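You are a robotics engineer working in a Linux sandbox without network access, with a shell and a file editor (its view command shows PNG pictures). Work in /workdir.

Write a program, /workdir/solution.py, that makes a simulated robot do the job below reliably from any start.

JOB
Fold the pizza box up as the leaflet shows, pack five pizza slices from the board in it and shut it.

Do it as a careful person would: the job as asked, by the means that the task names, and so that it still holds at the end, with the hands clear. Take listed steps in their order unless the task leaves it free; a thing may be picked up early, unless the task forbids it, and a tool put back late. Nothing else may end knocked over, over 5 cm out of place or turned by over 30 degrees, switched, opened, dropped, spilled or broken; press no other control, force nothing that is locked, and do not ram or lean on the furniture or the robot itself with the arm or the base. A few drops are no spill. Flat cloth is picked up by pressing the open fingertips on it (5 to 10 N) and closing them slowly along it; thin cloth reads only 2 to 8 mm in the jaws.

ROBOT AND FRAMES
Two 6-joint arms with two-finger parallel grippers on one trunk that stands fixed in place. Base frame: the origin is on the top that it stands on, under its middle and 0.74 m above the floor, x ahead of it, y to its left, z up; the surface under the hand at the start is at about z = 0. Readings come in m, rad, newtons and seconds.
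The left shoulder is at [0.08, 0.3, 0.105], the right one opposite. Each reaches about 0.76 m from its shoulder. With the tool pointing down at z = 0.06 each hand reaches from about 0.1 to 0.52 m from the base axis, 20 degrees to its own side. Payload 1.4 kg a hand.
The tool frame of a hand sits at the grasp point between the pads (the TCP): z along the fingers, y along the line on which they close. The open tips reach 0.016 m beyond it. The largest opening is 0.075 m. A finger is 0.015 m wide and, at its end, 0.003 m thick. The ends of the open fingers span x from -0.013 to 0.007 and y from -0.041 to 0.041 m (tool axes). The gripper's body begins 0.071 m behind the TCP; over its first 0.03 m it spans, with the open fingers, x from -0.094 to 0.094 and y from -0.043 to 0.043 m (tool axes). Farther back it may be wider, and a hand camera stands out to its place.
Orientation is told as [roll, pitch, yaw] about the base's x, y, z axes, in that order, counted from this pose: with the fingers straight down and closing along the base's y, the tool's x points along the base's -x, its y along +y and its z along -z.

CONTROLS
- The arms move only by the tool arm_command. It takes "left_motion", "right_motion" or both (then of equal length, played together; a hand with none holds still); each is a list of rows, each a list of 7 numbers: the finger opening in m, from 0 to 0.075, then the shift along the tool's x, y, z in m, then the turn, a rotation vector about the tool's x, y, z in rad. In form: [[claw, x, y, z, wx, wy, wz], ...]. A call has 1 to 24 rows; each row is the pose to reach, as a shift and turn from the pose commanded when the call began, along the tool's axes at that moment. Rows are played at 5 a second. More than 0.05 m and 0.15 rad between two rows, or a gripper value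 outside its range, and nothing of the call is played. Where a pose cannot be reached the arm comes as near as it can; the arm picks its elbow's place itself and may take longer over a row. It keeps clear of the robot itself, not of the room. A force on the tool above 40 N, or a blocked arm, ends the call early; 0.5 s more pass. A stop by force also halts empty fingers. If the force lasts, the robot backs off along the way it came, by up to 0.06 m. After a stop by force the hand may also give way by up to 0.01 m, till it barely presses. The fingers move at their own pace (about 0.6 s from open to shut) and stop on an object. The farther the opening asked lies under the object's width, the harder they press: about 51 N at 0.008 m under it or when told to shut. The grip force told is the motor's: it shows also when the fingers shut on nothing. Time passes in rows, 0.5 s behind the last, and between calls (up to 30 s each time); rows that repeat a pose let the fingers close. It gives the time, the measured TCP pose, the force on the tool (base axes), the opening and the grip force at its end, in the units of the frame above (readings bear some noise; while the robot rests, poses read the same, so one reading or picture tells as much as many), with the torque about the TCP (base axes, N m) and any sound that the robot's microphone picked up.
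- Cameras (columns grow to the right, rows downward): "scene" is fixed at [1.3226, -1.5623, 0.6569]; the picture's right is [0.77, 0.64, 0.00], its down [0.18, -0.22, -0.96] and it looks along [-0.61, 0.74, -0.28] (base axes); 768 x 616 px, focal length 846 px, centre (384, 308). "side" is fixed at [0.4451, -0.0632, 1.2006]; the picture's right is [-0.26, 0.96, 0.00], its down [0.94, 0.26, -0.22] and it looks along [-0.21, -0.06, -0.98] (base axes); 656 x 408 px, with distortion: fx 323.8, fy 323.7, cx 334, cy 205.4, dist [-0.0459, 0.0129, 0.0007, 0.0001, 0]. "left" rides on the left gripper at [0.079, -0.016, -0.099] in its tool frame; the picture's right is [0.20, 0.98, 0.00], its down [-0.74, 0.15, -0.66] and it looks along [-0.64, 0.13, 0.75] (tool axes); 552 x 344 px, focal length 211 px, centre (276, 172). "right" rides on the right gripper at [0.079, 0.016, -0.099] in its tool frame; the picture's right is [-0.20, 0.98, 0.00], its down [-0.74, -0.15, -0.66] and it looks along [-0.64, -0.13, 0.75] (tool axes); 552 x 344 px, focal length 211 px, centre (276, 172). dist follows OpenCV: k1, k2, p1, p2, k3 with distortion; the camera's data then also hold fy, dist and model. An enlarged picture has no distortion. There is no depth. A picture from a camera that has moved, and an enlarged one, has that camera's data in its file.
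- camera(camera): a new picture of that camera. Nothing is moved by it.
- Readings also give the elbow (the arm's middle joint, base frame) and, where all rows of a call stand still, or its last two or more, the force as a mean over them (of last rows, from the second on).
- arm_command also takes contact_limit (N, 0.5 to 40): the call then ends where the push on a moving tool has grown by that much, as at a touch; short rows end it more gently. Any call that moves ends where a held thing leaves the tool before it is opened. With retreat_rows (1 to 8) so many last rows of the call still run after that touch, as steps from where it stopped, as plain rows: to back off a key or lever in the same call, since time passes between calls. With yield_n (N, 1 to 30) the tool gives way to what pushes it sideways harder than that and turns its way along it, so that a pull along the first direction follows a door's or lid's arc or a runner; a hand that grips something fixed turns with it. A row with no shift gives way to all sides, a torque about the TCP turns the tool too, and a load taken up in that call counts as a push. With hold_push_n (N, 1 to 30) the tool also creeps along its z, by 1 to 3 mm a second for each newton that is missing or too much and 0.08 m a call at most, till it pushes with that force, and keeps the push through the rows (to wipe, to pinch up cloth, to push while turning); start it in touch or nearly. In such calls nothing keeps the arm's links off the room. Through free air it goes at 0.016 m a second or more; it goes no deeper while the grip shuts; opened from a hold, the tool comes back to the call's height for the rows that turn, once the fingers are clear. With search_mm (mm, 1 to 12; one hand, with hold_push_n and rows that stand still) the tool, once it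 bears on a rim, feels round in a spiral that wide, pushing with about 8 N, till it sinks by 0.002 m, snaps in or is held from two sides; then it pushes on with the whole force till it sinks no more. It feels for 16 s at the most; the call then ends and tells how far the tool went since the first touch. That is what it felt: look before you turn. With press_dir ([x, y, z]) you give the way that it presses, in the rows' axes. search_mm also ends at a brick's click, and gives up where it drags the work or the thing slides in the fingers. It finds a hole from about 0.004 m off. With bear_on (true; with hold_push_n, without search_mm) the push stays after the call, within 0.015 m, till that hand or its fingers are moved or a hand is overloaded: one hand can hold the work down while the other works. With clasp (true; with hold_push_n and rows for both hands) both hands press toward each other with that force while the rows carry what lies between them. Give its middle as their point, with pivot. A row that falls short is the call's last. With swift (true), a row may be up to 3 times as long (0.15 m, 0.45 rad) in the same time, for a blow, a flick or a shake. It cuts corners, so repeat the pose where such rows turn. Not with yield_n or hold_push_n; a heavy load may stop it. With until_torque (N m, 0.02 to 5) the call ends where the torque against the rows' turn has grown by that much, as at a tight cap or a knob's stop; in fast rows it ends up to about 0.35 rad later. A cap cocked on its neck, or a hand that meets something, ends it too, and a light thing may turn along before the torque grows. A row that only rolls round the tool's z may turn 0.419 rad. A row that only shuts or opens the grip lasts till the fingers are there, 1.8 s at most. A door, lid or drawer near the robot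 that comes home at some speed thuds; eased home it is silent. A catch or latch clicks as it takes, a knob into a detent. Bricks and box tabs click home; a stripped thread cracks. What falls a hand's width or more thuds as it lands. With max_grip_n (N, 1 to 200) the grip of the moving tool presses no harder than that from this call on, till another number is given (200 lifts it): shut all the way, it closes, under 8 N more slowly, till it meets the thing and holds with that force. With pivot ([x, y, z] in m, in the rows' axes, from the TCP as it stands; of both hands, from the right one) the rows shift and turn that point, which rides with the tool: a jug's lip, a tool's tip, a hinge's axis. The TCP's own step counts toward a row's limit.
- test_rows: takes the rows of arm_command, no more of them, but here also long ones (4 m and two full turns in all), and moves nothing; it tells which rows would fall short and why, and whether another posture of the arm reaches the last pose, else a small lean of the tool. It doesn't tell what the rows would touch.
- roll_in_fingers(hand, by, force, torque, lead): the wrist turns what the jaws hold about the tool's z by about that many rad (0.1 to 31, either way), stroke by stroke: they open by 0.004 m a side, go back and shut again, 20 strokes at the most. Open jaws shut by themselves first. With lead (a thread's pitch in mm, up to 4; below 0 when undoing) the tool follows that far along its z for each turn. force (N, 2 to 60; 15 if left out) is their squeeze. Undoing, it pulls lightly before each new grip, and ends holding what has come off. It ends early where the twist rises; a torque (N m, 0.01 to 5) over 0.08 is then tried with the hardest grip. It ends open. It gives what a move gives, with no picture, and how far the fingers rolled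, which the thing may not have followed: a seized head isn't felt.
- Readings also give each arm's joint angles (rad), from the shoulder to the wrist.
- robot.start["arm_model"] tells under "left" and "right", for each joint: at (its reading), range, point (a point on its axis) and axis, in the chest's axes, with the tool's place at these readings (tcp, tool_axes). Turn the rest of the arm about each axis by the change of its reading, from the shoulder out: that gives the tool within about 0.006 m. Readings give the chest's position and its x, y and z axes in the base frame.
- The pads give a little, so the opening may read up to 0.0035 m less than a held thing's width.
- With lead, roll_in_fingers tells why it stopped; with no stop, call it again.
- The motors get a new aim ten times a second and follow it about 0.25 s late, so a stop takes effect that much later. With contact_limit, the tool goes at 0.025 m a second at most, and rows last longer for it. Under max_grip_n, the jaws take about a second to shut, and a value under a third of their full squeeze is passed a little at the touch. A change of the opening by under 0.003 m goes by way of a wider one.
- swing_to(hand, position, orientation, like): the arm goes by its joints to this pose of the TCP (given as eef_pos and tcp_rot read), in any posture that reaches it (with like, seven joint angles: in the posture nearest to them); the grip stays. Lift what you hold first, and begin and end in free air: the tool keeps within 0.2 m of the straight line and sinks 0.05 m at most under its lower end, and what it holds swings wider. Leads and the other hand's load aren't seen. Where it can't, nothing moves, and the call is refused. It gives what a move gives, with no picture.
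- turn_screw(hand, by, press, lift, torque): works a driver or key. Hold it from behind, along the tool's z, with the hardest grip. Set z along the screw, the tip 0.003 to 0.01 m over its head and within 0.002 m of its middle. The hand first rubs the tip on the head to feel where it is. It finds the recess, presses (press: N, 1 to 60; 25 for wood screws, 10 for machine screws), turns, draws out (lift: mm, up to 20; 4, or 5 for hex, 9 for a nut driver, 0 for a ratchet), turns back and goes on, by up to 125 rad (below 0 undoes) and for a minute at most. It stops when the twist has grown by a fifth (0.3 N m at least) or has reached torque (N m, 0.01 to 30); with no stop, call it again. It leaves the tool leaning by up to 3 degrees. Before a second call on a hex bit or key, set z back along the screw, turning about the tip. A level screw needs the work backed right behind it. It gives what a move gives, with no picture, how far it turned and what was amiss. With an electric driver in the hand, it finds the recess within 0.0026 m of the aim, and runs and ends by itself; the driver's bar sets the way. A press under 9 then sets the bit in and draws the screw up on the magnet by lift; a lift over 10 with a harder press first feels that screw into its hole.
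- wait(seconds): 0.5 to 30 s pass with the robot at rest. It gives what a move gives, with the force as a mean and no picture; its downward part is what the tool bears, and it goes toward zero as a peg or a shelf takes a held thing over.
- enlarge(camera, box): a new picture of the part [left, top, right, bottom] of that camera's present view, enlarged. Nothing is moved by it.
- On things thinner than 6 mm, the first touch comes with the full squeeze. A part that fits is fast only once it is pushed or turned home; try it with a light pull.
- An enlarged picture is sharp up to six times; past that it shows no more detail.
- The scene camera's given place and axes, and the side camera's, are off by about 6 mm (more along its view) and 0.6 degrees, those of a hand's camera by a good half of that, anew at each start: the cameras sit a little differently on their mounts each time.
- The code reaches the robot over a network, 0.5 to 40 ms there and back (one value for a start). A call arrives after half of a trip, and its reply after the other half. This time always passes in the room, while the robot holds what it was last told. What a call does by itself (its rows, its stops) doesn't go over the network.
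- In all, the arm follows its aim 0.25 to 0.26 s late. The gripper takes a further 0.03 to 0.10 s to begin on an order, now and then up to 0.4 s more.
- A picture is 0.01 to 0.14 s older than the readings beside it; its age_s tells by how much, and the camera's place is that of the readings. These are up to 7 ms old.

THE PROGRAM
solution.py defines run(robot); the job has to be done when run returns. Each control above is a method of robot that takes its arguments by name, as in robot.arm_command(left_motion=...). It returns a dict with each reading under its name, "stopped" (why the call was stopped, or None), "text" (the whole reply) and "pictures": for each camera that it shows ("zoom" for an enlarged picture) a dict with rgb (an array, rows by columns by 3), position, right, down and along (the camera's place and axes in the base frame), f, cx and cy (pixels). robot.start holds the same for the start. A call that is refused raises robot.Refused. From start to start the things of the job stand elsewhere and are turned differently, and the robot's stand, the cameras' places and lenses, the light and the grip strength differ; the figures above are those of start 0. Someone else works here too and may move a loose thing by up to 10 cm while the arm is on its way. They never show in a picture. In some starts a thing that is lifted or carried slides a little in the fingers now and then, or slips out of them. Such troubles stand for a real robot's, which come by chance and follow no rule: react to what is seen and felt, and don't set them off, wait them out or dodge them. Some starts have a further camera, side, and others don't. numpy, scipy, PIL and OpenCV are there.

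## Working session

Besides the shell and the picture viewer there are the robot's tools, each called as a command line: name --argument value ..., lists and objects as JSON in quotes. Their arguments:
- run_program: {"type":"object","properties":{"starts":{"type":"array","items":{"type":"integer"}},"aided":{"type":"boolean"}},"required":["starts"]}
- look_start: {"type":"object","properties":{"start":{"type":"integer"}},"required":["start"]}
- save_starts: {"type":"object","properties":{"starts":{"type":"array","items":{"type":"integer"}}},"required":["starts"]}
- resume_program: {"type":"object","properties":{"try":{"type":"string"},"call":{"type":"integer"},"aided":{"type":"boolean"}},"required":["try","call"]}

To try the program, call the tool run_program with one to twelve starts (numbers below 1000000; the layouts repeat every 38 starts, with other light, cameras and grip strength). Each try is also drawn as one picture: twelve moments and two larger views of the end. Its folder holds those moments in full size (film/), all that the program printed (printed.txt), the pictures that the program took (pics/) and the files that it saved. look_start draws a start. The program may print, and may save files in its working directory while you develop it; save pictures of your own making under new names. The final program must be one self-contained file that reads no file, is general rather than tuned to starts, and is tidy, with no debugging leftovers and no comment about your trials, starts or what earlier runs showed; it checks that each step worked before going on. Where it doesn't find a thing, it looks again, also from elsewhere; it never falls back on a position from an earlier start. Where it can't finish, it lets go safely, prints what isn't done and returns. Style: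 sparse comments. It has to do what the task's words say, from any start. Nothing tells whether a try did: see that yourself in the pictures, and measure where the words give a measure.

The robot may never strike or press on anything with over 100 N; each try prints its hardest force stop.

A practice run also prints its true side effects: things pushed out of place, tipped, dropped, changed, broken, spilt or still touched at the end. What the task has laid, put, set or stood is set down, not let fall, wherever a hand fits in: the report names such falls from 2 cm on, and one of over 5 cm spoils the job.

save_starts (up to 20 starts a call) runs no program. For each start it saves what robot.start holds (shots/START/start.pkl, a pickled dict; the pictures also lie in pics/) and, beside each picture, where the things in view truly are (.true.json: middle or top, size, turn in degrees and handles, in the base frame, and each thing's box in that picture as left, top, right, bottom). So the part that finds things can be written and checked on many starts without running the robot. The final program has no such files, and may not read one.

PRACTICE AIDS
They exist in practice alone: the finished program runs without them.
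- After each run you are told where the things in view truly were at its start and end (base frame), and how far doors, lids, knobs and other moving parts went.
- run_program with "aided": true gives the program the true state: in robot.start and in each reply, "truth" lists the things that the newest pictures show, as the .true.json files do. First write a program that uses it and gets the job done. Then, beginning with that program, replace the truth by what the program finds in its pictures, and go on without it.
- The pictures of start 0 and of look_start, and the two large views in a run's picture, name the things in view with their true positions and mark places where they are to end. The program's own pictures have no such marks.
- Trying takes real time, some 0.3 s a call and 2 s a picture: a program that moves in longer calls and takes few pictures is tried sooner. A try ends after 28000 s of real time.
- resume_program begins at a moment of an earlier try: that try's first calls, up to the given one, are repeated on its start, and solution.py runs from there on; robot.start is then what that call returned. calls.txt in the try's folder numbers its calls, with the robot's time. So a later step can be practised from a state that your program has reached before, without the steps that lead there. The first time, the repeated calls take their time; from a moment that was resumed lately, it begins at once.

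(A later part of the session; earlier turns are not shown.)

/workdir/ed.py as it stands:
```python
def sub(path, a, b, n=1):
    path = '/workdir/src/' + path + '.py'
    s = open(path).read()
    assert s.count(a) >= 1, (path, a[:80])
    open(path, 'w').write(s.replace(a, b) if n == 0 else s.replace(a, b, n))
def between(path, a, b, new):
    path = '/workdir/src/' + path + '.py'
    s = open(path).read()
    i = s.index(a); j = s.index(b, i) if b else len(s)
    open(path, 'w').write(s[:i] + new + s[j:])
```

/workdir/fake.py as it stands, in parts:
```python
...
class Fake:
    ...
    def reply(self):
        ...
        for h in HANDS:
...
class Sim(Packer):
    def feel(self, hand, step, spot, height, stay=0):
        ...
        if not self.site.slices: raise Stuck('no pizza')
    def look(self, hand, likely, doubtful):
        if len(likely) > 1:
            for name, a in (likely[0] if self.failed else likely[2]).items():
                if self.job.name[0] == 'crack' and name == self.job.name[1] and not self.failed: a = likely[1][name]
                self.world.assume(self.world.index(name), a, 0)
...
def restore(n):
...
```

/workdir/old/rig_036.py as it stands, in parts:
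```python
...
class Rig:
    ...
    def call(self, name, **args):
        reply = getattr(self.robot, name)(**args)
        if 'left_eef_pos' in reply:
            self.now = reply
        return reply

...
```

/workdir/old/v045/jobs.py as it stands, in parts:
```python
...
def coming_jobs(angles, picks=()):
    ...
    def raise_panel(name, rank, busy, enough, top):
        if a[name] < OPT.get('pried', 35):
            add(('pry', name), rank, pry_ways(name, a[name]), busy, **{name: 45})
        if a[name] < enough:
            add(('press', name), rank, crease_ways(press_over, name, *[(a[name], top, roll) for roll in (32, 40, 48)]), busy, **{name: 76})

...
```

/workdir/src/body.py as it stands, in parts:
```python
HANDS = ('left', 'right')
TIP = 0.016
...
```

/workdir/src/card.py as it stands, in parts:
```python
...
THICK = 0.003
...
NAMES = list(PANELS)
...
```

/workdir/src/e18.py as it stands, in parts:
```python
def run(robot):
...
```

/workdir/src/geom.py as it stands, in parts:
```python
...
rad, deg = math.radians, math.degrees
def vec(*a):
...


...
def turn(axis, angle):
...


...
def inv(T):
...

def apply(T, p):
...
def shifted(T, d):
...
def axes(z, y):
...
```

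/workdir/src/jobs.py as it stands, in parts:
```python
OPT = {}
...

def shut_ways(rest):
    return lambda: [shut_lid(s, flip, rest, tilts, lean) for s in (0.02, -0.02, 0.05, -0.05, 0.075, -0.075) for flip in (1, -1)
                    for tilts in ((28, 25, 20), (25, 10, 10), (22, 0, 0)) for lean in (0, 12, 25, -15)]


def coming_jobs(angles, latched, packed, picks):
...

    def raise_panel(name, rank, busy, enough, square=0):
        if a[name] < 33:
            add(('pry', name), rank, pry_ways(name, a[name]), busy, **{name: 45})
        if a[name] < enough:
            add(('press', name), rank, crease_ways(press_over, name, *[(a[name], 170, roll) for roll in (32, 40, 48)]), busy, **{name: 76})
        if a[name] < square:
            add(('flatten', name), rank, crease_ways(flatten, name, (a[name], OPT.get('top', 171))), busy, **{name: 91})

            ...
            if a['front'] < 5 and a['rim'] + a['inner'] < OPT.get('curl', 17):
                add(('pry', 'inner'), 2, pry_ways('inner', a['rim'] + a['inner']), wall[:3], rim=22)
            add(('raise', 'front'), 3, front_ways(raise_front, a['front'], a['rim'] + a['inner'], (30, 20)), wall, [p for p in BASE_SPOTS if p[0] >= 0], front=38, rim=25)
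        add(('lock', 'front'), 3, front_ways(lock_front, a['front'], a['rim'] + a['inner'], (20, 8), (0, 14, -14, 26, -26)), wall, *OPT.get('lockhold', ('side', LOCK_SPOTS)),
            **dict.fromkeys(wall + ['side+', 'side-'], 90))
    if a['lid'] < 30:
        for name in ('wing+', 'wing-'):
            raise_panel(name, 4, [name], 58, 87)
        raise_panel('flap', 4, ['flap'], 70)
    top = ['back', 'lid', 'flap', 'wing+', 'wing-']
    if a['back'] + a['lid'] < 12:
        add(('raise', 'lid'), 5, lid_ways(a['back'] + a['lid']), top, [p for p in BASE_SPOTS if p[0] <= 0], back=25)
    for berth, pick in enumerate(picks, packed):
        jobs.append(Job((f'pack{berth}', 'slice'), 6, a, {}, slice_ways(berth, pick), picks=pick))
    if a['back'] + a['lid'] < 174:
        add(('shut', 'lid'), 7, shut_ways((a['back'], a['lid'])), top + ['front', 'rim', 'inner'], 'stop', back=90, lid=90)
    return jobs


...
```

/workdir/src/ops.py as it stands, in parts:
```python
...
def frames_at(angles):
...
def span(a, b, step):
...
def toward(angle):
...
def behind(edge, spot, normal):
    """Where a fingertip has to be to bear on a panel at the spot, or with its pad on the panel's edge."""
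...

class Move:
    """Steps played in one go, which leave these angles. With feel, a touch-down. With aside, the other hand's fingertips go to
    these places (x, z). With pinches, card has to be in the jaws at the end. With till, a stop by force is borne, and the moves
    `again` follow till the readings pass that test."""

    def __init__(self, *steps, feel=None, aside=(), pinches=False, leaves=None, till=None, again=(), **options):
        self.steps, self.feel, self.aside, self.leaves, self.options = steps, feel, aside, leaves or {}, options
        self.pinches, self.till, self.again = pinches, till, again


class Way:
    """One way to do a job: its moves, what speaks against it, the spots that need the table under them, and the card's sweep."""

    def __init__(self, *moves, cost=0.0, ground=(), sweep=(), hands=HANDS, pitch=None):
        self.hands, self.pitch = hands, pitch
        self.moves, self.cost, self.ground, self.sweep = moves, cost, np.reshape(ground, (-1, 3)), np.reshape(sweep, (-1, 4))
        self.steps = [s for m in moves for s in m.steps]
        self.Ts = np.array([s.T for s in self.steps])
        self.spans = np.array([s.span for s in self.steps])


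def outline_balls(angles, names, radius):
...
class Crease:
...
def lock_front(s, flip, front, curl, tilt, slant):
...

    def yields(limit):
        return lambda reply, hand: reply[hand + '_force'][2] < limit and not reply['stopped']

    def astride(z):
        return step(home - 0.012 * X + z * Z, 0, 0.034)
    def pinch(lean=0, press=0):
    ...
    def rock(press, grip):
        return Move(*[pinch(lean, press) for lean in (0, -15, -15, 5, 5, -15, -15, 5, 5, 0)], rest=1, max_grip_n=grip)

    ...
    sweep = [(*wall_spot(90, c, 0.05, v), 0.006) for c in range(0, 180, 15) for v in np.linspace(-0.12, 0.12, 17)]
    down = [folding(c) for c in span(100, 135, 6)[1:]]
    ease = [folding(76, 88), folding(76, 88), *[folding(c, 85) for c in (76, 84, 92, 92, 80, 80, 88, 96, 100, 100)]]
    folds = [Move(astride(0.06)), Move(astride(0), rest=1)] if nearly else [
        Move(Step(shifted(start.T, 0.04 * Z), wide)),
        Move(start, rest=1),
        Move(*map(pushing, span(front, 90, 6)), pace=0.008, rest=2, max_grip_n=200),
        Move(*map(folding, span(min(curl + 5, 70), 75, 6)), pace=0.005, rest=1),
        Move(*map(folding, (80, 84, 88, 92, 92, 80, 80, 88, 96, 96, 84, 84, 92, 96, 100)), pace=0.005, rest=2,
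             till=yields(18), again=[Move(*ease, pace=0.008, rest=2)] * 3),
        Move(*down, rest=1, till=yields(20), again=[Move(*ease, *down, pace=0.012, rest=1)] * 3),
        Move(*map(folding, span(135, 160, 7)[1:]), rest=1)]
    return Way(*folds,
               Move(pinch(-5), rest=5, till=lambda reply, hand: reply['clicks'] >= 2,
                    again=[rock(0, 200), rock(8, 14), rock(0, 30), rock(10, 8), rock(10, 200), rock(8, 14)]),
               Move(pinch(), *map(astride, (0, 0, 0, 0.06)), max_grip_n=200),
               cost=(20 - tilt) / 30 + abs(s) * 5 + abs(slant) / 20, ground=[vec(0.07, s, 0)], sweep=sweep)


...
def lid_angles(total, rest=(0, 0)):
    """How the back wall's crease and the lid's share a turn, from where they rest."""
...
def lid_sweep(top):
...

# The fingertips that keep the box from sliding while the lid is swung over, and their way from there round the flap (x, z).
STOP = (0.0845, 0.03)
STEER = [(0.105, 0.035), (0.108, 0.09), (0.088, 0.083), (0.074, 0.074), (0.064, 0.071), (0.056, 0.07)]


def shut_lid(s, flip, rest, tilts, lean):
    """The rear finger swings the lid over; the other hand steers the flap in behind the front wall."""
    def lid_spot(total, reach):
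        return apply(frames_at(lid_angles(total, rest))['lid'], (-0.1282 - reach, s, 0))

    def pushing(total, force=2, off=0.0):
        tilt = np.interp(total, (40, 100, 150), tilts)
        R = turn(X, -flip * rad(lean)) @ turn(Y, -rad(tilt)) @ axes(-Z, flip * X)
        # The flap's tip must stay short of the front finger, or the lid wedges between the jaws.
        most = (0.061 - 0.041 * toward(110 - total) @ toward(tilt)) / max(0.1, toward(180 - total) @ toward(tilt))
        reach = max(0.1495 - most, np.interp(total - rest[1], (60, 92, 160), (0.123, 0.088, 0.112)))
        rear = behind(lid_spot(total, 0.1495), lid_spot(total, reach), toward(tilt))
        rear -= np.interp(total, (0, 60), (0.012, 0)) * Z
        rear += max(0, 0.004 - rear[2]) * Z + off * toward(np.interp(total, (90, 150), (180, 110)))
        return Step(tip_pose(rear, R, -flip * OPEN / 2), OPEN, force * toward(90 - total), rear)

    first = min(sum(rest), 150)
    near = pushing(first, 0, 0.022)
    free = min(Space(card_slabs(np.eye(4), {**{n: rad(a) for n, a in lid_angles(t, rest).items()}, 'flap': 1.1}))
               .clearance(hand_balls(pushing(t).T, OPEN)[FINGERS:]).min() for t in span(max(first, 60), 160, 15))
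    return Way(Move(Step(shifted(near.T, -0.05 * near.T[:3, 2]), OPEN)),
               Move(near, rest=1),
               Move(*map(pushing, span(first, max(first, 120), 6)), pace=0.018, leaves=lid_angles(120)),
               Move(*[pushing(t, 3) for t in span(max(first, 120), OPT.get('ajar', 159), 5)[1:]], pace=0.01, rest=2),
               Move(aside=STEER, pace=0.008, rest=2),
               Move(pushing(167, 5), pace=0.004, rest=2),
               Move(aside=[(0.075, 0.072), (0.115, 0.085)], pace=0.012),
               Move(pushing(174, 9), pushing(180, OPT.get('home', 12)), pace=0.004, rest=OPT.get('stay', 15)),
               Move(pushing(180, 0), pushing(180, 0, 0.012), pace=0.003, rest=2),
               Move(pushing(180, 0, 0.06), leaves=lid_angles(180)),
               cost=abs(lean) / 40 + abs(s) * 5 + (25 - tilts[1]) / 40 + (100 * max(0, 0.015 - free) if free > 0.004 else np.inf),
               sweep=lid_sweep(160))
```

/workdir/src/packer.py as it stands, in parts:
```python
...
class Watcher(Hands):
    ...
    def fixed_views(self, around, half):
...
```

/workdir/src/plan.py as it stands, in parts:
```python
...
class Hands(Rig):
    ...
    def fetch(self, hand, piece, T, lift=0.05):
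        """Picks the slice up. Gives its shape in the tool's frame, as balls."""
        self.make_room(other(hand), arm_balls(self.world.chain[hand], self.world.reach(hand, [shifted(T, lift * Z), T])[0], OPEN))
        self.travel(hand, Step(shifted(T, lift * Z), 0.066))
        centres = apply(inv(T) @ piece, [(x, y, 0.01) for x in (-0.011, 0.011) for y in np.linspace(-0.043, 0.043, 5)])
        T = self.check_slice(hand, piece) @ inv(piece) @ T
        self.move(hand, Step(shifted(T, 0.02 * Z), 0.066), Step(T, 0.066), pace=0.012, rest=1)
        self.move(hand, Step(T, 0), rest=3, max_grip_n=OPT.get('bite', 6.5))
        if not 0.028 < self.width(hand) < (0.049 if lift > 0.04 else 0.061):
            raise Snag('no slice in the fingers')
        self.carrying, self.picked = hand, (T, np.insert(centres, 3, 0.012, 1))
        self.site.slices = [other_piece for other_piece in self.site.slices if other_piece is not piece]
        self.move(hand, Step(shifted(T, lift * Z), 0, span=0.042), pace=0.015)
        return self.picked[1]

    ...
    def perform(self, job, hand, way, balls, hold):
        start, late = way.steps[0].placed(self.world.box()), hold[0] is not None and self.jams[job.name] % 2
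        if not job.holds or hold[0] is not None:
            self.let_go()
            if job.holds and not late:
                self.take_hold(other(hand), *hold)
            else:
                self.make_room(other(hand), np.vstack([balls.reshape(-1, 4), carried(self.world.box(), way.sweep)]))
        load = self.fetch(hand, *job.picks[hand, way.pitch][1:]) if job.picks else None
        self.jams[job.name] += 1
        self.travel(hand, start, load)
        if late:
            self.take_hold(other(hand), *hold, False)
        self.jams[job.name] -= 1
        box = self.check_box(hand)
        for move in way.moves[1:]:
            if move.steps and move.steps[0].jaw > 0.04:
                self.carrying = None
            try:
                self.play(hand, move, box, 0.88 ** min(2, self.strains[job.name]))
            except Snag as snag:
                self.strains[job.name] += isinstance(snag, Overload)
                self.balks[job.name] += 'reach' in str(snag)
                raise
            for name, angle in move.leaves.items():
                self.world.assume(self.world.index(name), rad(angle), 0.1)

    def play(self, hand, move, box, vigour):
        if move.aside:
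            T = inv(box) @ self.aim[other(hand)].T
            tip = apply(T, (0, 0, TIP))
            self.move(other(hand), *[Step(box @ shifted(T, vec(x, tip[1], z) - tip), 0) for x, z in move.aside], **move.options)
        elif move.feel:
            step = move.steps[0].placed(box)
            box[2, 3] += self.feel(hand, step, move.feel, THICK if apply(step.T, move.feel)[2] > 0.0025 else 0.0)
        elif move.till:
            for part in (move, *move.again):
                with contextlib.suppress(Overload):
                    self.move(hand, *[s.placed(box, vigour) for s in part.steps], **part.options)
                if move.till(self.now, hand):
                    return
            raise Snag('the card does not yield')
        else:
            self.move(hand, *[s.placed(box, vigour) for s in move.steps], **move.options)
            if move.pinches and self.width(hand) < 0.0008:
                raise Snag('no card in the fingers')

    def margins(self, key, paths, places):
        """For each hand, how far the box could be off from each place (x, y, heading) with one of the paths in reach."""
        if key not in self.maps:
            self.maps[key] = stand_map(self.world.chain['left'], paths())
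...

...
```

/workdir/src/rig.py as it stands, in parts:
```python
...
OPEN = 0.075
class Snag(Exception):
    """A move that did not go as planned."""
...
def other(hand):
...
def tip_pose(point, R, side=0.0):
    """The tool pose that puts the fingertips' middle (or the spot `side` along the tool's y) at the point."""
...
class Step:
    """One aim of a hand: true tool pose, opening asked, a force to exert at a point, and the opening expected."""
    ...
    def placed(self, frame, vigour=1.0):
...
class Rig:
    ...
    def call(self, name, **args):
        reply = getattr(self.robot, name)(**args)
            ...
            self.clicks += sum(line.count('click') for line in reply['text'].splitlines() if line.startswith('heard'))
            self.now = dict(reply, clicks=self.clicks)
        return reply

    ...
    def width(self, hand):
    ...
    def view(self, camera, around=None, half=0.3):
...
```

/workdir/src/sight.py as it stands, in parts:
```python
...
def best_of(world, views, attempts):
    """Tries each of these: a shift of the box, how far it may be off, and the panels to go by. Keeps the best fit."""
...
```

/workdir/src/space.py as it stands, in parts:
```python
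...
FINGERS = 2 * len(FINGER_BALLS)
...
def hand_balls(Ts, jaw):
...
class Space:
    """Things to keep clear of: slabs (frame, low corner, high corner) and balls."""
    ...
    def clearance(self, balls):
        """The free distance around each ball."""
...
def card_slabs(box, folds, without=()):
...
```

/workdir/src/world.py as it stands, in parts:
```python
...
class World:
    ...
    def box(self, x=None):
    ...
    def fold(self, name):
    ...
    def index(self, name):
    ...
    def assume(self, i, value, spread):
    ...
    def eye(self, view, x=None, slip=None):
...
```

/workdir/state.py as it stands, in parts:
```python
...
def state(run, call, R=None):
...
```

```bash
cd /workdir && sed -n 1,400p src/world.py
```

```text
def nudge(x):
    return pose(x[:3], turn(x[3:6], 1.0))


def read_pose(reply, hand):
    return pose(reply[hand + '_eef_pos'], Rotation.from_euler('xyz', reply[hand + '_tcp_rot']).as_matrix() @ DOWN)


def read_joints(reply, hand):
    return np.array(reply[hand + '_joint angles'])[[0, 1, 3, 4, 5, 6]]


def weight_torques(chain, q):
    F = chain.frames(q)
    p = [apply(T, a) for T, a in zip(F, chain.point)]
    tool = F[-1] @ chain.home
    loads = [(1, 1.3, (p[1] + p[2]) / 2), (2, 0.9, (p[2] + p[3]) / 2), (3, 0.45, p[4]),
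             (4, 0.4, apply(tool, (-0.044, 0, -0.16))), (5, 0.6, apply(tool, (-0.035, 0, -0.085)))]
    tau = np.zeros(6)
    for j in range(1, 6):
        arm = sum(m * (c - p[j]) for link, m, c in loads if link >= j)
        a = F[j][:3, :3] @ chain.axis[j]
        tau[j] = 9.81 * (arm[0] * a[1] - arm[1] * a[0])
    return tau


class View:
    """One picture, with the robot's readings at that time."""

    def __init__(self, camera, picture, reply):
        self.camera, self.reply = camera, reply
        self.rgb = picture['rgb']
        self.f, self.centre = picture['f'], vec(picture['cx'], picture['cy']) - 0.5
        if 'dist' in picture:
            K = np.array([[self.f, 0, self.centre[0]], [0, picture.get('fy', self.f), self.centre[1]], [0, 0, 1]])
            K2 = K.copy()
            K2[1, 1] = self.f
            self.rgb = cv2.undistort(self.rgb, K, np.array(picture['dist'], float), None, K2)
        u, _, vt = np.linalg.svd(np.column_stack([picture['right'], picture['down'], picture['along']]))
        self.told = pose(picture['position'], u @ vt)
        self.log = np.log(self.rgb.astype(np.float32) + 12)
        self.gray, self.warm = self.log.mean(2), self.log[..., 0] - self.log[..., 2]
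        self.size = vec(*self.gray.shape[::-1])
        self.slip = np.zeros(6)
        self.hidden = None

    def gradient(self):
        return np.dstack(np.gradient(cv2.GaussianBlur(self.gray, (0, 0), 0.8))[::-1])

    def project(self, eye, points):
        q = (points - eye[:3, 3]) @ eye[:3, :3]
        return q[..., :2] / np.maximum(q[..., 2:], 1e-3) * self.f + self.centre, q[..., 2]

    def within(self, uv, margin=0):
        return ((uv > margin) & (uv < self.size - 1 - margin)).all(-1)

    def sample(self, image, uv, outside=np.nan):
        uv = np.clip(uv, -1e4, 1e4).astype(np.float32)
        return np.concatenate([cv2.remap(image, part, None, cv2.INTER_LINEAR, borderValue=(outside,) * 4)
                               for part in np.array_split(uv, 1 + len(uv) // 30000)])


class World:
    """A running estimate of the box's place and folds, and of the errors of the arms and cameras."""

    ARM = [0.005] * 3 + [0.015] * 3 + [0.015] * 3 + [0.05] * 3 + [0.002, 0.003, 0.006, 0.004] + [0.004] * 2
    LENS = [0.003] * 3 + [0.005] * 3
    FIXED = [0.01] * 3 + [0.012] * 3
    SLIP = vec(0.0005, 0.0005, 0.0005, 0.002, 0.002, 0.002)

    def __init__(self, start):
        self.chain = {h: Chain(start, h) for h in HANDS}
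        parts = {'box': [0.0] * 6, 'folds': [0.0] * len(FOLDS), 'scene': self.FIXED, 'side': self.FIXED}
        for h in HANDS:
            parts[h + ' arm'], parts[h] = self.ARM, self.LENS
        ends = np.cumsum([len(p) for p in parts.values()])
        self.part = {k: np.arange(e - len(p), e) for (k, p), e in zip(parts.items(), ends)}
        self.x = np.zeros(ends[-1])
        self.P = np.diag(np.concatenate(list(parts.values())) ** 2)

    def box(self, x=None):
        b = (self.x if x is None else x)[self.part['box']]
        return flat_pose(b[0], b[1], b[2]) @ nudge([0, 0, b[3], b[4], b[5], 0])

    def folds(self, x=None):
        return dict(zip(FOLDS, (self.x if x is None else x)[self.part['folds']]))

    def fold(self, name):
        return self.x[self.index(name)]

    def index(self, name):
        return self.part['folds'][FOLDS.index(name)]

    def assume(self, i, value, spread):
        self.x[i] = value
        self.P[i, :] = self.P[:, i] = 0
        self.P[i, i] = np.square(spread)

    def state(self, views=()):
        return self.x.copy(), self.P.copy(), [(view, view.slip) for view in views]

    def restore(self, state):
        self.x, self.P = state[0].copy(), state[1].copy()
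        for view, slip in state[2]:
            view.slip = slip

    def put_box(self, T, shift=0.01, twist=0.03):
        self.assume(self.part['box'], [T[0, 3], T[1, 3], yaw_of(T), 0, 0, 0], [shift, shift, twist, 0, 0, 0])

    def latch(self):
        for name, angle in LOCKED.items():
            self.assume(self.index(name), rad(angle), 0.05 if name in ('rim', 'inner') else 0.008)

    def loosen(self, shift, twist):
        i = self.part['box'][:3]
        self.P[i, i] += np.square([shift, shift, twist])

    def joint_error(self, hand, tau, x):
        e = x[self.part[hand + ' arm']]
        d = e[6:12].copy()
        d[1:5] += e[12:16] * (tau[1:5] - (6, 3.5, 0, 0))
        d[3:5] += e[16:18] * np.tanh(tau[3:5] / 0.05)
        return d

    def tool(self, hand, reply, x=None, tau=None):
        """Where the tool truly is at these readings."""
        x = self.x if x is None else x
        chain, q = self.chain[hand], read_joints(reply, hand)
        tau = weight_torques(chain, q) if tau is None else tau
        true = nudge(x[self.part[hand + ' arm']]) @ chain.forward(q + self.joint_error(hand, tau, x))
        return true @ inv(chain.forward(q)) @ read_pose(reply, hand)

    def felt(self, hand, reply, spot, height, spread):
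        """Takes in that this spot of the tool bears on something of known height."""
        z = apply(self.tool(hand, reply), spot)[2]
        J = np.zeros(len(self.x))
        for i in self.part[hand + ' arm']:
            x = self.x.copy()
            x[i] += 1e-5
            J[i] = (apply(self.tool(hand, reply, x), spot)[2] - z) / 1e-5
        gain = self.P @ J / (J @ self.P @ J + spread ** 2)
        self.x = self.x + gain * (height - z)
        self.P = self.P - np.outer(gain, J @ self.P)

    def motor_joints(self, hand, Ts):
        """The joint readings at which the tool truly is at these poses."""
        chain = self.chain[hand]
        q = chain.joints(inv(nudge(self.x[self.part[hand + ' arm']])) @ np.asarray(Ts))[0]
        return np.array([a - self.joint_error(hand, weight_torques(chain, a), self.x) for a in q])

    def reach(self, hand, Ts):
        """The posture at each of these true poses, and the room that the arm has there."""
        error = self.joint_error(hand, vec(0, 6, 3.5, 0, 0, 0), self.x)
        q, room = self.chain[hand].joints(Ts, error)
        return q + error, room

    def eye(self, view, x=None, slip=None):
        x = self.x if x is None else x
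        slip = view.slip if slip is None else slip
        error = nudge(x[self.part[view.camera]])
        if view.camera not in HANDS:
            return view.told @ error @ nudge(slip * 0.2)
        mount = inv(read_pose(view.reply, view.camera)) @ view.told
        return self.tool(view.camera, view.reply, x) @ nudge(slip) @ mount @ error

    def robot_mask(self, view):
        if view.hidden is None:
            view.hidden = self.draw_robot(view)
        return view.hidden

    def draw_robot(self, view):
        eye = self.eye(view)
        hulls = [capsule_hull(*c) for c in POST]
        for h in HANDS:
            tool = self.tool(h, view.reply)
            pieces = finger_pieces(view.reply[h + '_width']) + [RAIL]
            capsules = arm_capsules(self.chain[h], read_joints(view.reply, h))
            if h == view.camera:
                capsules = capsules[:3]
            else:
                pieces += [MOTOR, MOUNT]
            hulls += [apply(tool, p) for p in pieces] + [capsule_hull(*c) for c in capsules]
        mask = np.zeros(view.gray.shape, np.uint8)
        for points in hulls:
            depth = (points - eye[:3, 3]) @ eye[:3, 2] - 0.02
            front, behind = np.nonzero(depth > 0)[0], np.nonzero(depth <= 0)[0]
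            if not len(front):
                continue
            cuts = [points[i] + (points[j] - points[i]) * depth[i] / (depth[i] - depth[j]) for i in front for j in behind]
            uv = view.project(eye, np.array(list(points[front]) + cuts))[0]
            cv2.fillConvexPoly(mask, cv2.convexHull(np.clip(uv, -2e4, 2e4).astype(np.int32)), 1)
        return cv2.dilate(mask, np.ones((7, 7), np.uint8)).astype(np.float32)

    def frames(self, x=None, angles=None):
        folds = self.folds(x) if angles is None else dict(zip(FOLDS, angles.T))
        return self.box(x) @ np.stack(np.broadcast_arrays(*panel_frames(folds).values()), -3)

    def marks(self, view, known=NAMES, angles=None, shown=None):
        """The edge points that this view should show of the known panels, for each case of fold angles."""
        angles = self.x[self.part['folds']][None] if angles is None else angles
        eye, frames = self.eye(view), self.frames(angles=angles)
        local = np.einsum('cpji,cpj->cpi', frames[..., :3, :3], eye[:3, 3] - frames[..., :3, 3])
        solid = np.isin(NAMES, known) & ~np.isin(NAMES, enclosed(self.folds()))
        shown = solid[MARK_PANEL] & solid[MARK_FOLD + 1] & (True if shown is None else shown)
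        case, index = np.nonzero(np.tile(shown, (len(angles), 1)))
        panel, fold = MARK_PANEL[index], MARK_FOLD[index]
        upper, angle, cut = local[case, panel, 2] > THICK / 2, angles[case, fold], fold < 0
        ridge, valley = (~cut & upper & (panel == fold + 1) & bent for bent in (angle < 0.2, (angle > 0.6) & (angle < 2)))
        inset = valley * THICK / 2 * np.tan(np.minimum(angle, 2) / 2)
        place = np.column_stack([MARK_XY[index] - MARK_NORMAL[index] * inset[:, None], upper * THICK])
        ray = local[case, panel] - place
        ray /= np.linalg.norm(ray, axis=1, keepdims=True)
        T = frames[case, panel]
        points = np.einsum('nij,nj->ni', T[:, :3, :3], place) + T[:, :3, 3]
        uv, depth = view.project(eye, points)
        facing = (ray[:, :2] * MARK_NORMAL[index]).sum(1)
        keep = (cut | ridge | valley | (~upper & (angle > 0.9))) & (depth > 0.03) & view.within(uv, -20)
        keep &= (np.abs(ray[:, 2]) > 0.1) | (cut & (facing > 0.3))
        for i in np.nonzero(solid)[0]:
            k = np.nonzero(keep & (panel != i))[0]
            p = np.einsum('nji,nj->ni', frames[case[k], i, :3, :3], points[k] - frames[case[k], i, :3, 3])
            a, b = p[:, 2] - THICK / 2, local[case[k], i, 2] - THICK / 2
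            through = np.nonzero(a * b < 0)[0]
            s = (a[through] / (a - b)[through])[:, None]
            keep[k[through[inside(PANELS[NAMES[i]]['outline'], p[through, :2] * (1 - s) + local[case[k[through]], i, :2] * s)]]] = False
        index, points, uv, T = index[keep], points[keep], uv[keep], T[keep]
        out = np.einsum('nij,nj->ni', T[:, :3, :2], MARK_NORMAL[index])
        along = view.project(eye, points + 0.001 * np.cross(T[:, :3, 2], out))[0] - uv
        scale = np.linalg.norm(along, axis=1) + 1e-9
        normal = along[:, ::-1] * (1, -1) / scale[:, None]
        width = ((view.project(eye, points + 0.001 * out)[0] - uv) * normal).sum(1)
        band = facing[keep] * THICK * view.f / depth[keep]
        far = view.project(eye, points + T[:, :3, 2] * (THICK - 2 * place[keep, 2:]))[0] - uv
        normal *= np.sign(np.where(band > 0.5, (far * normal).sum(1), width))[:, None]
        return dict(case=case[keep], index=index, place=place[keep], uv=uv, normal=normal, width=np.abs(width),
                    weight=np.minimum(1, scale), ridge=ridge[keep], cut=cut[keep], band=band)

    def evidence(self, view, m, reach):
        """How much each place across each mark looks like that edge, in half pixels; and where it can't be seen."""
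        pad = 24
        steps = np.arange(-2 * reach - pad, 2 * reach + pad + 1) / 2
        line = m['uv'][:, None] + m['normal'][:, None] * steps[:, None]
        along = m['normal'][:, None, ::-1] * (1, -1)
        profile = np.mean([view.sample(view.gray, line + k * along) for k in (-2, 0, 2)], 0)
        blind = ndimage.maximum_filter1d(np.isnan(profile) | (view.sample(self.robot_mask(view), line, 1) > 0), 7)
        profile = np.nan_to_num(profile, nan=4.0)
        slope = 2 * ndimage.gaussian_filter1d(profile, 1.5, order=1)
        rising = np.where(m['cut'] & (m['band'] > 1), 0.0, np.where(m['cut'], 0.6, 0.8))[:, None]
        strength = np.maximum(np.tanh(-slope / 0.09), rising * np.tanh(slope / 0.09)) ** 2
        peak = np.abs(slope)
        for sigma, rows in ((2.5, m['width'] < 0.9), (4.5, (m['width'] >= 0.9) & (m['width'] < 1.6)), (7.0, m['width'] >= 1.6)):
            rows = rows & m['ridge']
            dip = ndimage.gaussian_filter1d(profile[rows] - profile[rows].mean(1, keepdims=True), sigma, order=2) * sigma ** 2
            even = np.abs(ndimage.gaussian_filter1d(profile[rows], sigma, order=1) * sigma) < 0.04
            strength[rows] = 0.5 * np.tanh(np.maximum(dip, 0) / 0.02) ** 2 * (dip < 0.07) * even
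            peak[rows] = dip
        strength *= np.clip(0.3 + 10 * self.tan(view, m, line), 0.2, 1) ** (m['cut'] & (m['band'] > 1))[:, None]
        strength *= (peak >= np.roll(peak, 1, 1)) & (peak > np.roll(peak, -1, 1)) & ~blind
        return strength[:, pad:-pad], blind[:, pad:-pad]

    @staticmethod
    def tan(view, m, line):
        """How much warmer than its surroundings the strip is where each mark's cut face would show."""
        near, face, far = (view.sample(view.warm, line + (m['normal'] * d[:, None])[:, None])
                           for d in (0 * m['band'] - 2.5, m['band'] / 2, m['band'] + 2.5))
        return np.nan_to_num(face - (near + far) / 2)

    def odds(self, view, m, reach=1, fresh=1.0):
        """The log odds that each mark has an edge within so many pixels; zero where it can't be seen."""
        if not len(m['uv']):
            return np.zeros(0)
        steps = np.arange(-reach, reach + 1)
        line = m['uv'][:, None] + m['normal'][:, None] * steps[:, None]
        g, n = view.sample(view.gradient, line), m['normal'][:, None]
        across, along = (g * n).sum(2), g[..., 0] * n[..., 1] - g[..., 1] * n[..., 0]
        edge = np.clip(1.7 * np.log(np.maximum(-across, 0.7 * across) / (np.abs(along) + 0.02) + 1e-3) - 1.1, -2, 2 * fresh)
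        face = np.clip(40 * (self.tan(view, m, line) - 0.04), -1.5, 2)
        odds = np.where((m['cut'] & (m['band'] > 0.8))[:, None], 0.5 * edge + face, edge) - 0.5 * (steps / reach) ** 2 - 0.1 * reach
        seen = view.sample(self.robot_mask(view), line, 1).max(1) == 0
        return np.nan_to_num(odds.max(1)) * seen * m['weight'] * ~m['ridge']

    scores = {}

    def merit(self, view, known=NAMES):
        """Above zero if the view bears the estimate out."""
        m = self.marks(view, known)
        odds = self.odds(view, m)
        return (odds - 0.2 * np.abs(odds)).sum() - 8

    def agreement(self, views, known=NAMES):
        """For each panel, the summed log odds of its edges."""
        return sum(np.bincount(MARK_PANEL[m['index']], self.odds(view, m), len(NAMES)) for view in views for m in [self.marks(view, known)])

    def read(self, views, names, cases, prior, known):
        """Sets these folds to the case that suits the pictures best. Gives how sure that is, from 0 to 1."""
        angles = np.tile(self.x[self.part['folds']], (len(cases), 1))
        angles[:, [FOLDS.index(name) for name in names]] = cases
        moving = np.isin(MARK_PANEL, [NAMES.index(name) for name in branch(*names)]) & (MARK_FOLD != FOLDS.index(names[0]))
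        thin = 1 if len(names) == 1 else 3
        score, panel = np.zeros(len(cases)), PANELS[names[0]]
        middle = panel['point'] + np.abs(panel['axis']) * np.r_[panel['outline'].mean(0), 0]
        hinge = apply(self.frames()[NAMES.index(panel['parent'])], [middle, middle + 0.01 * panel['axis']])
        for view in views:
            m = self.marks(view, known, angles, moving & (np.arange(len(moving)) % thin == 0))
            (a, b), depth = view.project(self.eye(view), hinge)
            apart = np.abs((m['uv'] - a) @ unit((b - a)[::-1] * (1, -1))) / (0.003 * view.f / max(0.05, depth[0]) + thin)
            score += np.bincount(m['case'], self.odds(view, m, thin, np.clip(apart[:, None] - 0.7, 0, 1)), len(cases))
        belief = 0.35 * score + prior
        best = np.argmax(belief)
        belief = np.exp(belief - belief[best])
        near = np.abs(np.cumsum(cases - cases[best], 1)).max(1) < 0.1 * thin ** 0.5
        self.assume([self.index(name) for name in names], cases[best], 0.025 * thin)
        self.last = score[best]
        return belief[near].sum() / belief.sum() * np.clip(score[best] / 15, 0, 1)

    def slopes(self, view, m):
        """How far each mark moves across its edge per unit of each unknown, and of the view's own slip."""
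        def pixels(frames, eye):
            T = frames[MARK_PANEL[m['index']]]
            points = np.einsum('nij,nj->ni', T[:, :3, :3], m['place']) + T[:, :3, 3]
            return (view.project(eye, points)[0] * m['normal']).sum(1)

        frames, eye = self.frames(), self.eye(view)
        now = pixels(frames, eye)
        J = np.zeros((len(now), len(self.x) + 6))
        shape = np.r_[self.part['box'], self.part['folds']]
        for i in np.r_[shape, self.part[view.camera], self.part.get(view.camera + ' arm', [])].astype(int):
            if self.P[i, i] > 0:
                x = self.x.copy()
                x[i] += 1e-5
                J[:, i] = ((pixels(self.frames(x), eye) if i in shape else pixels(frames, self.eye(view, x))) - now) / 1e-5
        for i, d in enumerate(np.eye(6)):
            J[:, len(self.x) + i] = (pixels(frames, self.eye(view, slip=view.slip + 1e-5 * d)) - now) / 1e-5
        return J

    def fit(self, views, known=NAMES):
        """Moves the estimate to where the pictures show the card's edges. Gives the share of them found."""
        n, x0 = len(self.x), self.x.copy()
        value, basis = np.linalg.eigh(self.P)
        root = linalg.block_diag((basis * np.sqrt(np.maximum(value, 0)))[:, value > 1e-14], *[np.diag(self.SLIP)] * len(views))
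        z = np.zeros(root.shape[1])
        rng = np.random.default_rng(0)
        for stage, (most, thin, least) in enumerate(((70, 3, 1.5), (12, 2, 0.5), (5, 1, 0.05))):
            shown = np.arange(len(MARK_XY)) % thin == 0
            sets = [(k, v, m) for k, v in enumerate(views) for m in [self.marks(v, known, shown=shown)] if len(m['index']) > 2]
            if not sets:
                self.x = x0
                return 0.0
            rows = []
            for k, v, m in sets:
                J = self.slopes(v, m)
                rows.append(J[:, :n] @ root[:n] + J[:, n:] @ root[n + 6 * k:n + 6 * k + 6])
            A = np.vstack(rows)
            spread = np.percentile(np.linalg.norm(A, axis=1), 90)
            reach = int(np.clip(3 * spread, 5, most))
            strength, blind = (np.vstack(a) for a in zip(*[self.evidence(v, m, reach) for _, v, m in sets]))
            weight = thin * np.concatenate([m['weight'] for _, _, m in sets])
            power, vt = np.linalg.eigh(A.T @ A)
            vt = vt.T[power > least ** 2]
            tries = 1 if stage == 2 else int(np.clip(2 * reach, 8, 120))
            start = rng.normal(size=(tries, len(vt))) * min(0.9, reach / spread / 3)
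            start[0] = 0
            step, H, found, at = self.climb(A @ vt.T, strength, weight, reach, vt @ z, start)
            z = z + vt.T @ step
            self.x = x0 + root[:n] @ z
            for k, v in enumerate(views):
                v.slip = root[n + 6 * k:n + 6 * k + 6] @ z
        weight = weight * ~blind[np.arange(len(at)), at] * np.concatenate([~m['ridge'] for _, _, m in sets])
        share = (weight * found).sum() / (weight.sum() + 5)
        if share < 0.3:
            self.x = x0
            for v in views:
                v.slip = np.zeros(6)
        else:
            gain = root[:n] @ vt.T
            self.P = self.P - gain @ (np.eye(len(H)) - np.linalg.inv(H)) @ gain.T
        return share

    @staticmethod
    def climb(A, strength, weight, reach, z, steps):
        places = np.arange(-2 * reach, 2 * reach + 1) / 2
        rows, pairs = np.arange(len(A)), (A[:, :, None] * A[:, None]).reshape(len(A), -1).astype(np.float32)
        for blur in np.geomspace(max(1.2, reach / 5), 0.9 if reach < 8 else 1.5, 4):
            kernel = np.exp(-0.5 * (np.arange(-int(6 * blur), int(6 * blur) + 1) / 2 / blur) ** 2)
            mass, moment = (np.abs(cv2.filter2D(a, -1, kernel[None], borderType=0)) for a in (strength, strength * (places + reach)))
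            moment -= reach * mass
            for _ in range(4):
                at = np.clip(np.round(2 * (steps @ A.T + reach)).astype(int), 0, len(places) - 1)
                a = mass[rows, at]
                pull = weight * a / (a + 0.15) * 0.25 / blur ** 2
                H = (pull.astype(np.float32) @ pairs).reshape(len(steps), len(z), len(z)) + np.eye(len(z))
                steps = np.linalg.solve(H, ((pull * moment[rows, at] / (a + 1e-9)) @ A - z)[..., None])[..., 0]
            score = 0.5 * (weight * np.minimum(a, 1)).sum(1) - 0.5 * ((z + steps) ** 2).sum(1)
            order = np.argsort(-score)[:max(3, len(steps) // 2)]
            steps = steps[order]
        best = order[0]
        return steps[0], H[best], np.minimum(a[best], 1), at[best]
```

```bash
cd /workdir && cat > edit48.py <<'EOF'
from ed import *
between('ops', 'class Move:', 'class Way:', '''class Move:
    """Steps played in one go, which leave these angles. With feel, a touch-down. With aside, the other hand's fingertips go to
    these places (x, z). With pinches, card has to be in the jaws at the end."""

    def __init__(self, *steps, feel=None, aside=(), pinches=False, leaves=None, **options):
        self.steps, self.feel, self.aside, self.pinches, self.leaves, self.options = steps, feel, aside, pinches, leaves or {}, options


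class Until:
    """Runs of moves, played one after another till the robot passes the test. A stop by force only ends its run."""

    def __init__(self, test, *runs):
        self.test, self.runs = test, runs
        self.steps = [step for move in runs[0] for step in move.steps]


def yields(limit):
    return lambda rig, hand: rig.now[hand + '_force'][2] < limit


''')
sub('ops', '''    def yields(limit):
        return lambda reply, hand: reply[hand + '_force'][2] < limit and not reply['stopped']

''', '')
sub('ops', '''        return Move(*[pinch(lean, press) for lean in (0, -15, -15, 5, 5, -15, -15, 5, 5, 0)], rest=1, max_grip_n=grip)''',
 '''        return [Move(*[pinch(lean, press) for lean in (0, -15, -15, 5, 5, -15, -15, 5, 5, 0)], rest=1, max_grip_n=grip)]''')
sub('ops', '''        Move(*map(folding, (80, 84, 88, 92, 92, 80, 80, 88, 96, 96, 84, 84, 92, 96, 100)), pace=0.005, rest=2,
             till=yields(18), again=[Move(*ease, pace=0.008, rest=2)] * 3),
        Move(*down, rest=1, till=yields(20), again=[Move(*ease, *down, pace=0.012, rest=1)] * 3),
''', '''        Until(yields(18), [Move(*map(folding, (80, 84, 88, 92, 92, 80, 80, 88, 96, 96, 84, 84, 92, 96, 100)), pace=0.005, rest=2)],
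              *[[Move(*ease, pace=0.008, rest=2)]] * 3),
        Until(yields(20), [Move(*down, rest=1)], *[[Move(*ease, *down, pace=0.012, rest=1)]] * 3),
''')
sub('ops', '''               Move(pinch(-5), rest=5, till=lambda reply, hand: reply['clicks'] >= 2,
                    again=[rock(0, 200), rock(8, 14), rock(0, 30), rock(10, 8), rock(10, 200), rock(8, 14)]),
''', '''               Until(lambda rig, hand: rig.clicks >= 2, [Move(pinch(-5), rest=5)],
                     rock(0, 200), rock(8, 14), rock(0, 30), rock(10, 8), rock(10, 200), rock(8, 14)),
''')
between('ops', '# The fingertips that keep the box', None, '''# The fingertips that keep the box from sliding while the lid is swung over, and their way from there round the flap (x, z).
STOP = (0.0845, 0.03)
STEER = [(0.105, 0.035), (0.113, 0.112), (0.088, 0.107), (0.078, 0.094), (0.069, 0.086), (0.06, 0.083)]
AJAR, SHUT = {'back': 88, 'lid': 67}, {'back': 88, 'lid': 93, 'flap': 93}


def shut_lid(s, flip, rest, flap, tilts, lean):
    """The rear finger swings the lid over; the other hand steers the flap in behind the front wall."""
    def lid_spot(total, reach):
        return apply(frames_at(lid_angles(total, rest))['lid'], (-0.1282 - reach, s, 0))

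    def pushing(total, force=2, off=0.0):
        tilt = np.interp(total, (40, 100, 150), tilts)
        R = turn(X, -flip * rad(lean)) @ turn(Y, -rad(tilt)) @ axes(-Z, flip * X)
        # The flap's tip must stay short of the front finger, or the lid wedges between the jaws.
        most = (0.061 - 0.041 * toward(180 - total - flap) @ toward(tilt)) / max(0.1, toward(180 - total) @ toward(tilt))
        reach = max(0.1495 - most, np.interp(total - rest[1], (60, 92, 160), (0.123, 0.088, 0.112)))
        rear = behind(lid_spot(total, 0.1495), lid_spot(total, reach), toward(tilt))
        rear -= np.interp(total, (0, 60), (0.012, 0)) * Z
        rear += max(0, 0.004 - rear[2]) * Z + off * toward(np.interp(total, (90, 150), (180, 110)))
        return Step(tip_pose(rear, R, -flip * OPEN / 2), OPEN, force * toward(90 - total), rear)

    def steer(deeper, again=True):
        anew = [Move(pushing(159, 3), pace=0.008, rest=1), Move(aside=[(0.115, 0.085)], pace=0.012)]
        return anew * again + [Move(aside=STEER[again:-1] + [np.subtract(STEER[-1], (deeper, 0))], pace=0.008, rest=2),
                               Move(pushing(163, 4), pace=0.004, rest=1),
                               Move(aside=[(0.061 - deeper, 0.07)], pace=0.004, rest=1),
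                               Move(pushing(167, 5), pace=0.004, rest=2)]

    def close(*deeper, again=True):
        return [Until(yields(12), steer(deeper[0], again), *map(steer, deeper[1:])),
                Move(aside=[(0.075, 0.072), (0.115, 0.085)], pace=0.012),
                Move(pushing(174, 9), pushing(180, 12), pace=0.004, rest=15),
                Move(pushing(180, 0), pushing(175, 0), pace=0.003),
                Move(pushing(159, 0), pace=0.008, rest=3)]

    first = min(sum(rest), 150)
    near = pushing(first, 0, 0.022)
    free = min(Space(card_slabs(np.eye(4), {**{n: rad(a) for n, a in lid_angles(t, rest).items()}, 'flap': rad(flap)}))
               .clearance(hand_balls(pushing(t).T, OPEN)[FINGERS:]).min() for t in span(max(first, 60), 160, 15))
    return Way(Move(Step(shifted(near.T, -0.05 * near.T[:3, 2]), OPEN)),
               Move(near, rest=1),
               Move(*map(pushing, span(first, max(first, 120), 6)), pace=0.018, leaves=lid_angles(120)),
               Move(*[pushing(t, 3) for t in span(max(first, 120), 159, 5)[1:]], pace=0.01, rest=2, leaves=AJAR),
               Until(lambda rig, hand: rig.sees_shut({**AJAR, 'flap': flap}),
                     close(0, 0.005, -0.004, again=False), close(0.005, 0), close(-0.003, 0.008)),
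               Move(pushing(159, 0, 0.03)),
               cost=abs(lean) / 40 + abs(s) * 5 + (25 - tilts[1]) / 40 + (100 * max(0, 0.015 - free) if free > 0.004 else np.inf),
               sweep=lid_sweep(160))
''')
sub('jobs', '''def shut_ways(rest):
    return lambda: [shut_lid(s, flip, rest, tilts, lean)''', '''def shut_ways(rest, flap):
    return lambda: [shut_lid(s, flip, rest, flap, tilts, lean)''')
sub('jobs', "shut_ways((a['back'], a['lid']))", "shut_ways((a['back'], a['lid']), np.clip(a['flap'], 55, 85))")
sub('jobs', "def raise_panel(name, rank, busy, enough, square=0):", "def raise_panel(name, rank, busy, enough, square=0, top=170):")
sub('jobs', "(a[name], 170, roll)", "(a[name], top, roll)")
sub('jobs', "raise_panel('flap', 4, ['flap'], 70)", "raise_panel('flap', 4, ['flap'], 55, top=OPT.get('flap', 130))")
between('plan', "        for move in way.moves[1:]:\n", "    def margins(", '''        try:
            for move in way.moves[1:]:
                if move.steps and move.steps[0].jaw > 0.04:
                    self.carrying = None
                self.play(hand, move, box, 0.88 ** min(2, self.strains[job.name]))
        except Snag as snag:
            self.strains[job.name] += isinstance(snag, Overload)
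            self.balks[job.name] += 'reach' in str(snag)
            raise

    def play(self, hand, move, box, vigour):
        if isinstance(move, Until):
            for moves in move.runs:
                with contextlib.suppress(Overload):
                    for part in moves:
                        self.play(hand, part, box, vigour)
                    if move.test(self, hand):
                        return
            raise Snag('the card does not yield')
        if move.aside:
            T = inv(box) @ self.aim[other(hand)].T
            tip = apply(T, (0, 0, TIP))
            self.move(other(hand), *[Step(box @ shifted(T, vec(x, tip[1], z) - tip), 0) for x, z in move.aside], **move.options)
        elif move.feel:
            step = move.steps[0].placed(box)
            box[2, 3] += self.feel(hand, step, move.feel, THICK if apply(step.T, move.feel)[2] > 0.0025 else 0.0)
        else:
            self.move(hand, *[s.placed(box, vigour) for s in move.steps], **move.options)
            if move.pinches and self.width(hand) < 0.0008:
                raise Snag('no card in the fingers')
        self.world.bend(move.leaves, 0.1)

''')
sub('world', '''    def latch(self):''', '''    def bend(self, degrees, spread):
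        for name, angle in degrees.items():
            self.assume(self.index(name), rad(angle), spread)

    def latch(self):''')
sub('plan', "OPT.get('bite', 6.5)", "5.5")
sub('rig', "self.now = dict(reply, clicks=self.clicks)", "self.now = reply")
sub('packer', '''    def look(self, hand, likely, doubtful):''', '''    def sees_shut(self, otherwise):
        """Whether the pictures show the lid shut rather than at these angles."""
        w, fits = self.world, []
        views = [self.view(hand) for hand in HANDS] + self.fixed_views(w.box()[:3, 3] + 0.06 * Z, 0.28)
        before = w.state(views)
        for angles in (otherwise, SHUT):
            w.bend(angles, 0.06)
            merit = best_of(w, views, [(0, 0.005, NAMES), (0, 0.015, NAMES)])[1]
            fits.append((merit * ((w.fold('back') + w.fold('lid') > rad(174)) == (angles is SHUT)), w.state()))
            w.restore(before)
        shut = fits[1][0] > 1.2 * fits[0][0] + 20
        if shut:
            w.restore(fits[1][1])
        return shut

    def look(self, hand, likely, doubtful):''')
EOF
python3 edit48.py; grep -n "6\.5\|clicks\|till" fake.py src/*.py | grep -v '"""' | cut -c1-170; cat rec.py | head -40
```

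```text
fake.py:32:                self.T[h] = self.T[h] @ pose(row[1:4], turn(row[4:], 1.0)); self.w[h] = max(row[0], 0.042 if a.get('max_grip_n') == 6.5 else 0.003)
src/card.py:13:        ('base', None, (0, 0), Z, _mirror([(-79, 126.5), (79, 126.5)])),
src/card.py:24:            ('side', 'base', (0, 126.5), s * X, [(-76.4, 126.5), (-76.4, 175.7), (76.4, 175.7), (76.4, 126.5)]),
src/ops.py:298:               Until(lambda rig, hand: rig.clicks >= 2, [Move(pinch(-5), rest=5)],
src/packer.py:258:        self.clicks = 0
src/packer.py:268:        if verb == 'lock' and self.clicks >= 2:
src/rig.py:45:        self.carrying, self.clicks = None, 0
src/rig.py:52:            self.clicks += sum(line.count('click') for line in reply['text'].splitlines() if line.startswith('heard'))
import sys,pickle,cv2,numpy as np
def load(run):
    r=pickle.load(open(f'/workdir/runs/{run}/rec.pkl','rb'))
    for v in r['views']:
        if 'jpg' in v: v['rgb']=cv2.imdecode(v['jpg'],1)
    return r
if __name__=='__main__':
    r=load(sys.argv[1]); a,b=int(sys.argv[2]),int(sys.argv[3]); cam=sys.argv[4] if len(sys.argv)>4 else 'scene'
    cols=int(sys.argv[5]) if len(sys.argv)>5 else 3
    W=1440//cols
    t=[]
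    for v in r['views']:
        if a<=v['call']<=b and (cam=='all' or v['camera']==cam or (cam=='hand' and v['camera'] in('left','right'))):
            im=cv2.resize(v['rgb'],(W,int(W*0.75)),interpolation=cv2.INTER_AREA).copy(); cv2.putText(im,f"{v['call']} {v['job']}",(4,16),0,0.5,(255,255,0),1); t.append(im)
    while len(t)%cols: t.append(t[0]*0)
    cv2.imwrite('/workdir/pics/m.png',np.vstack([np.hstack(t[i:i+cols]) for i in range(0,len(t),cols)])[...,::-1])
```

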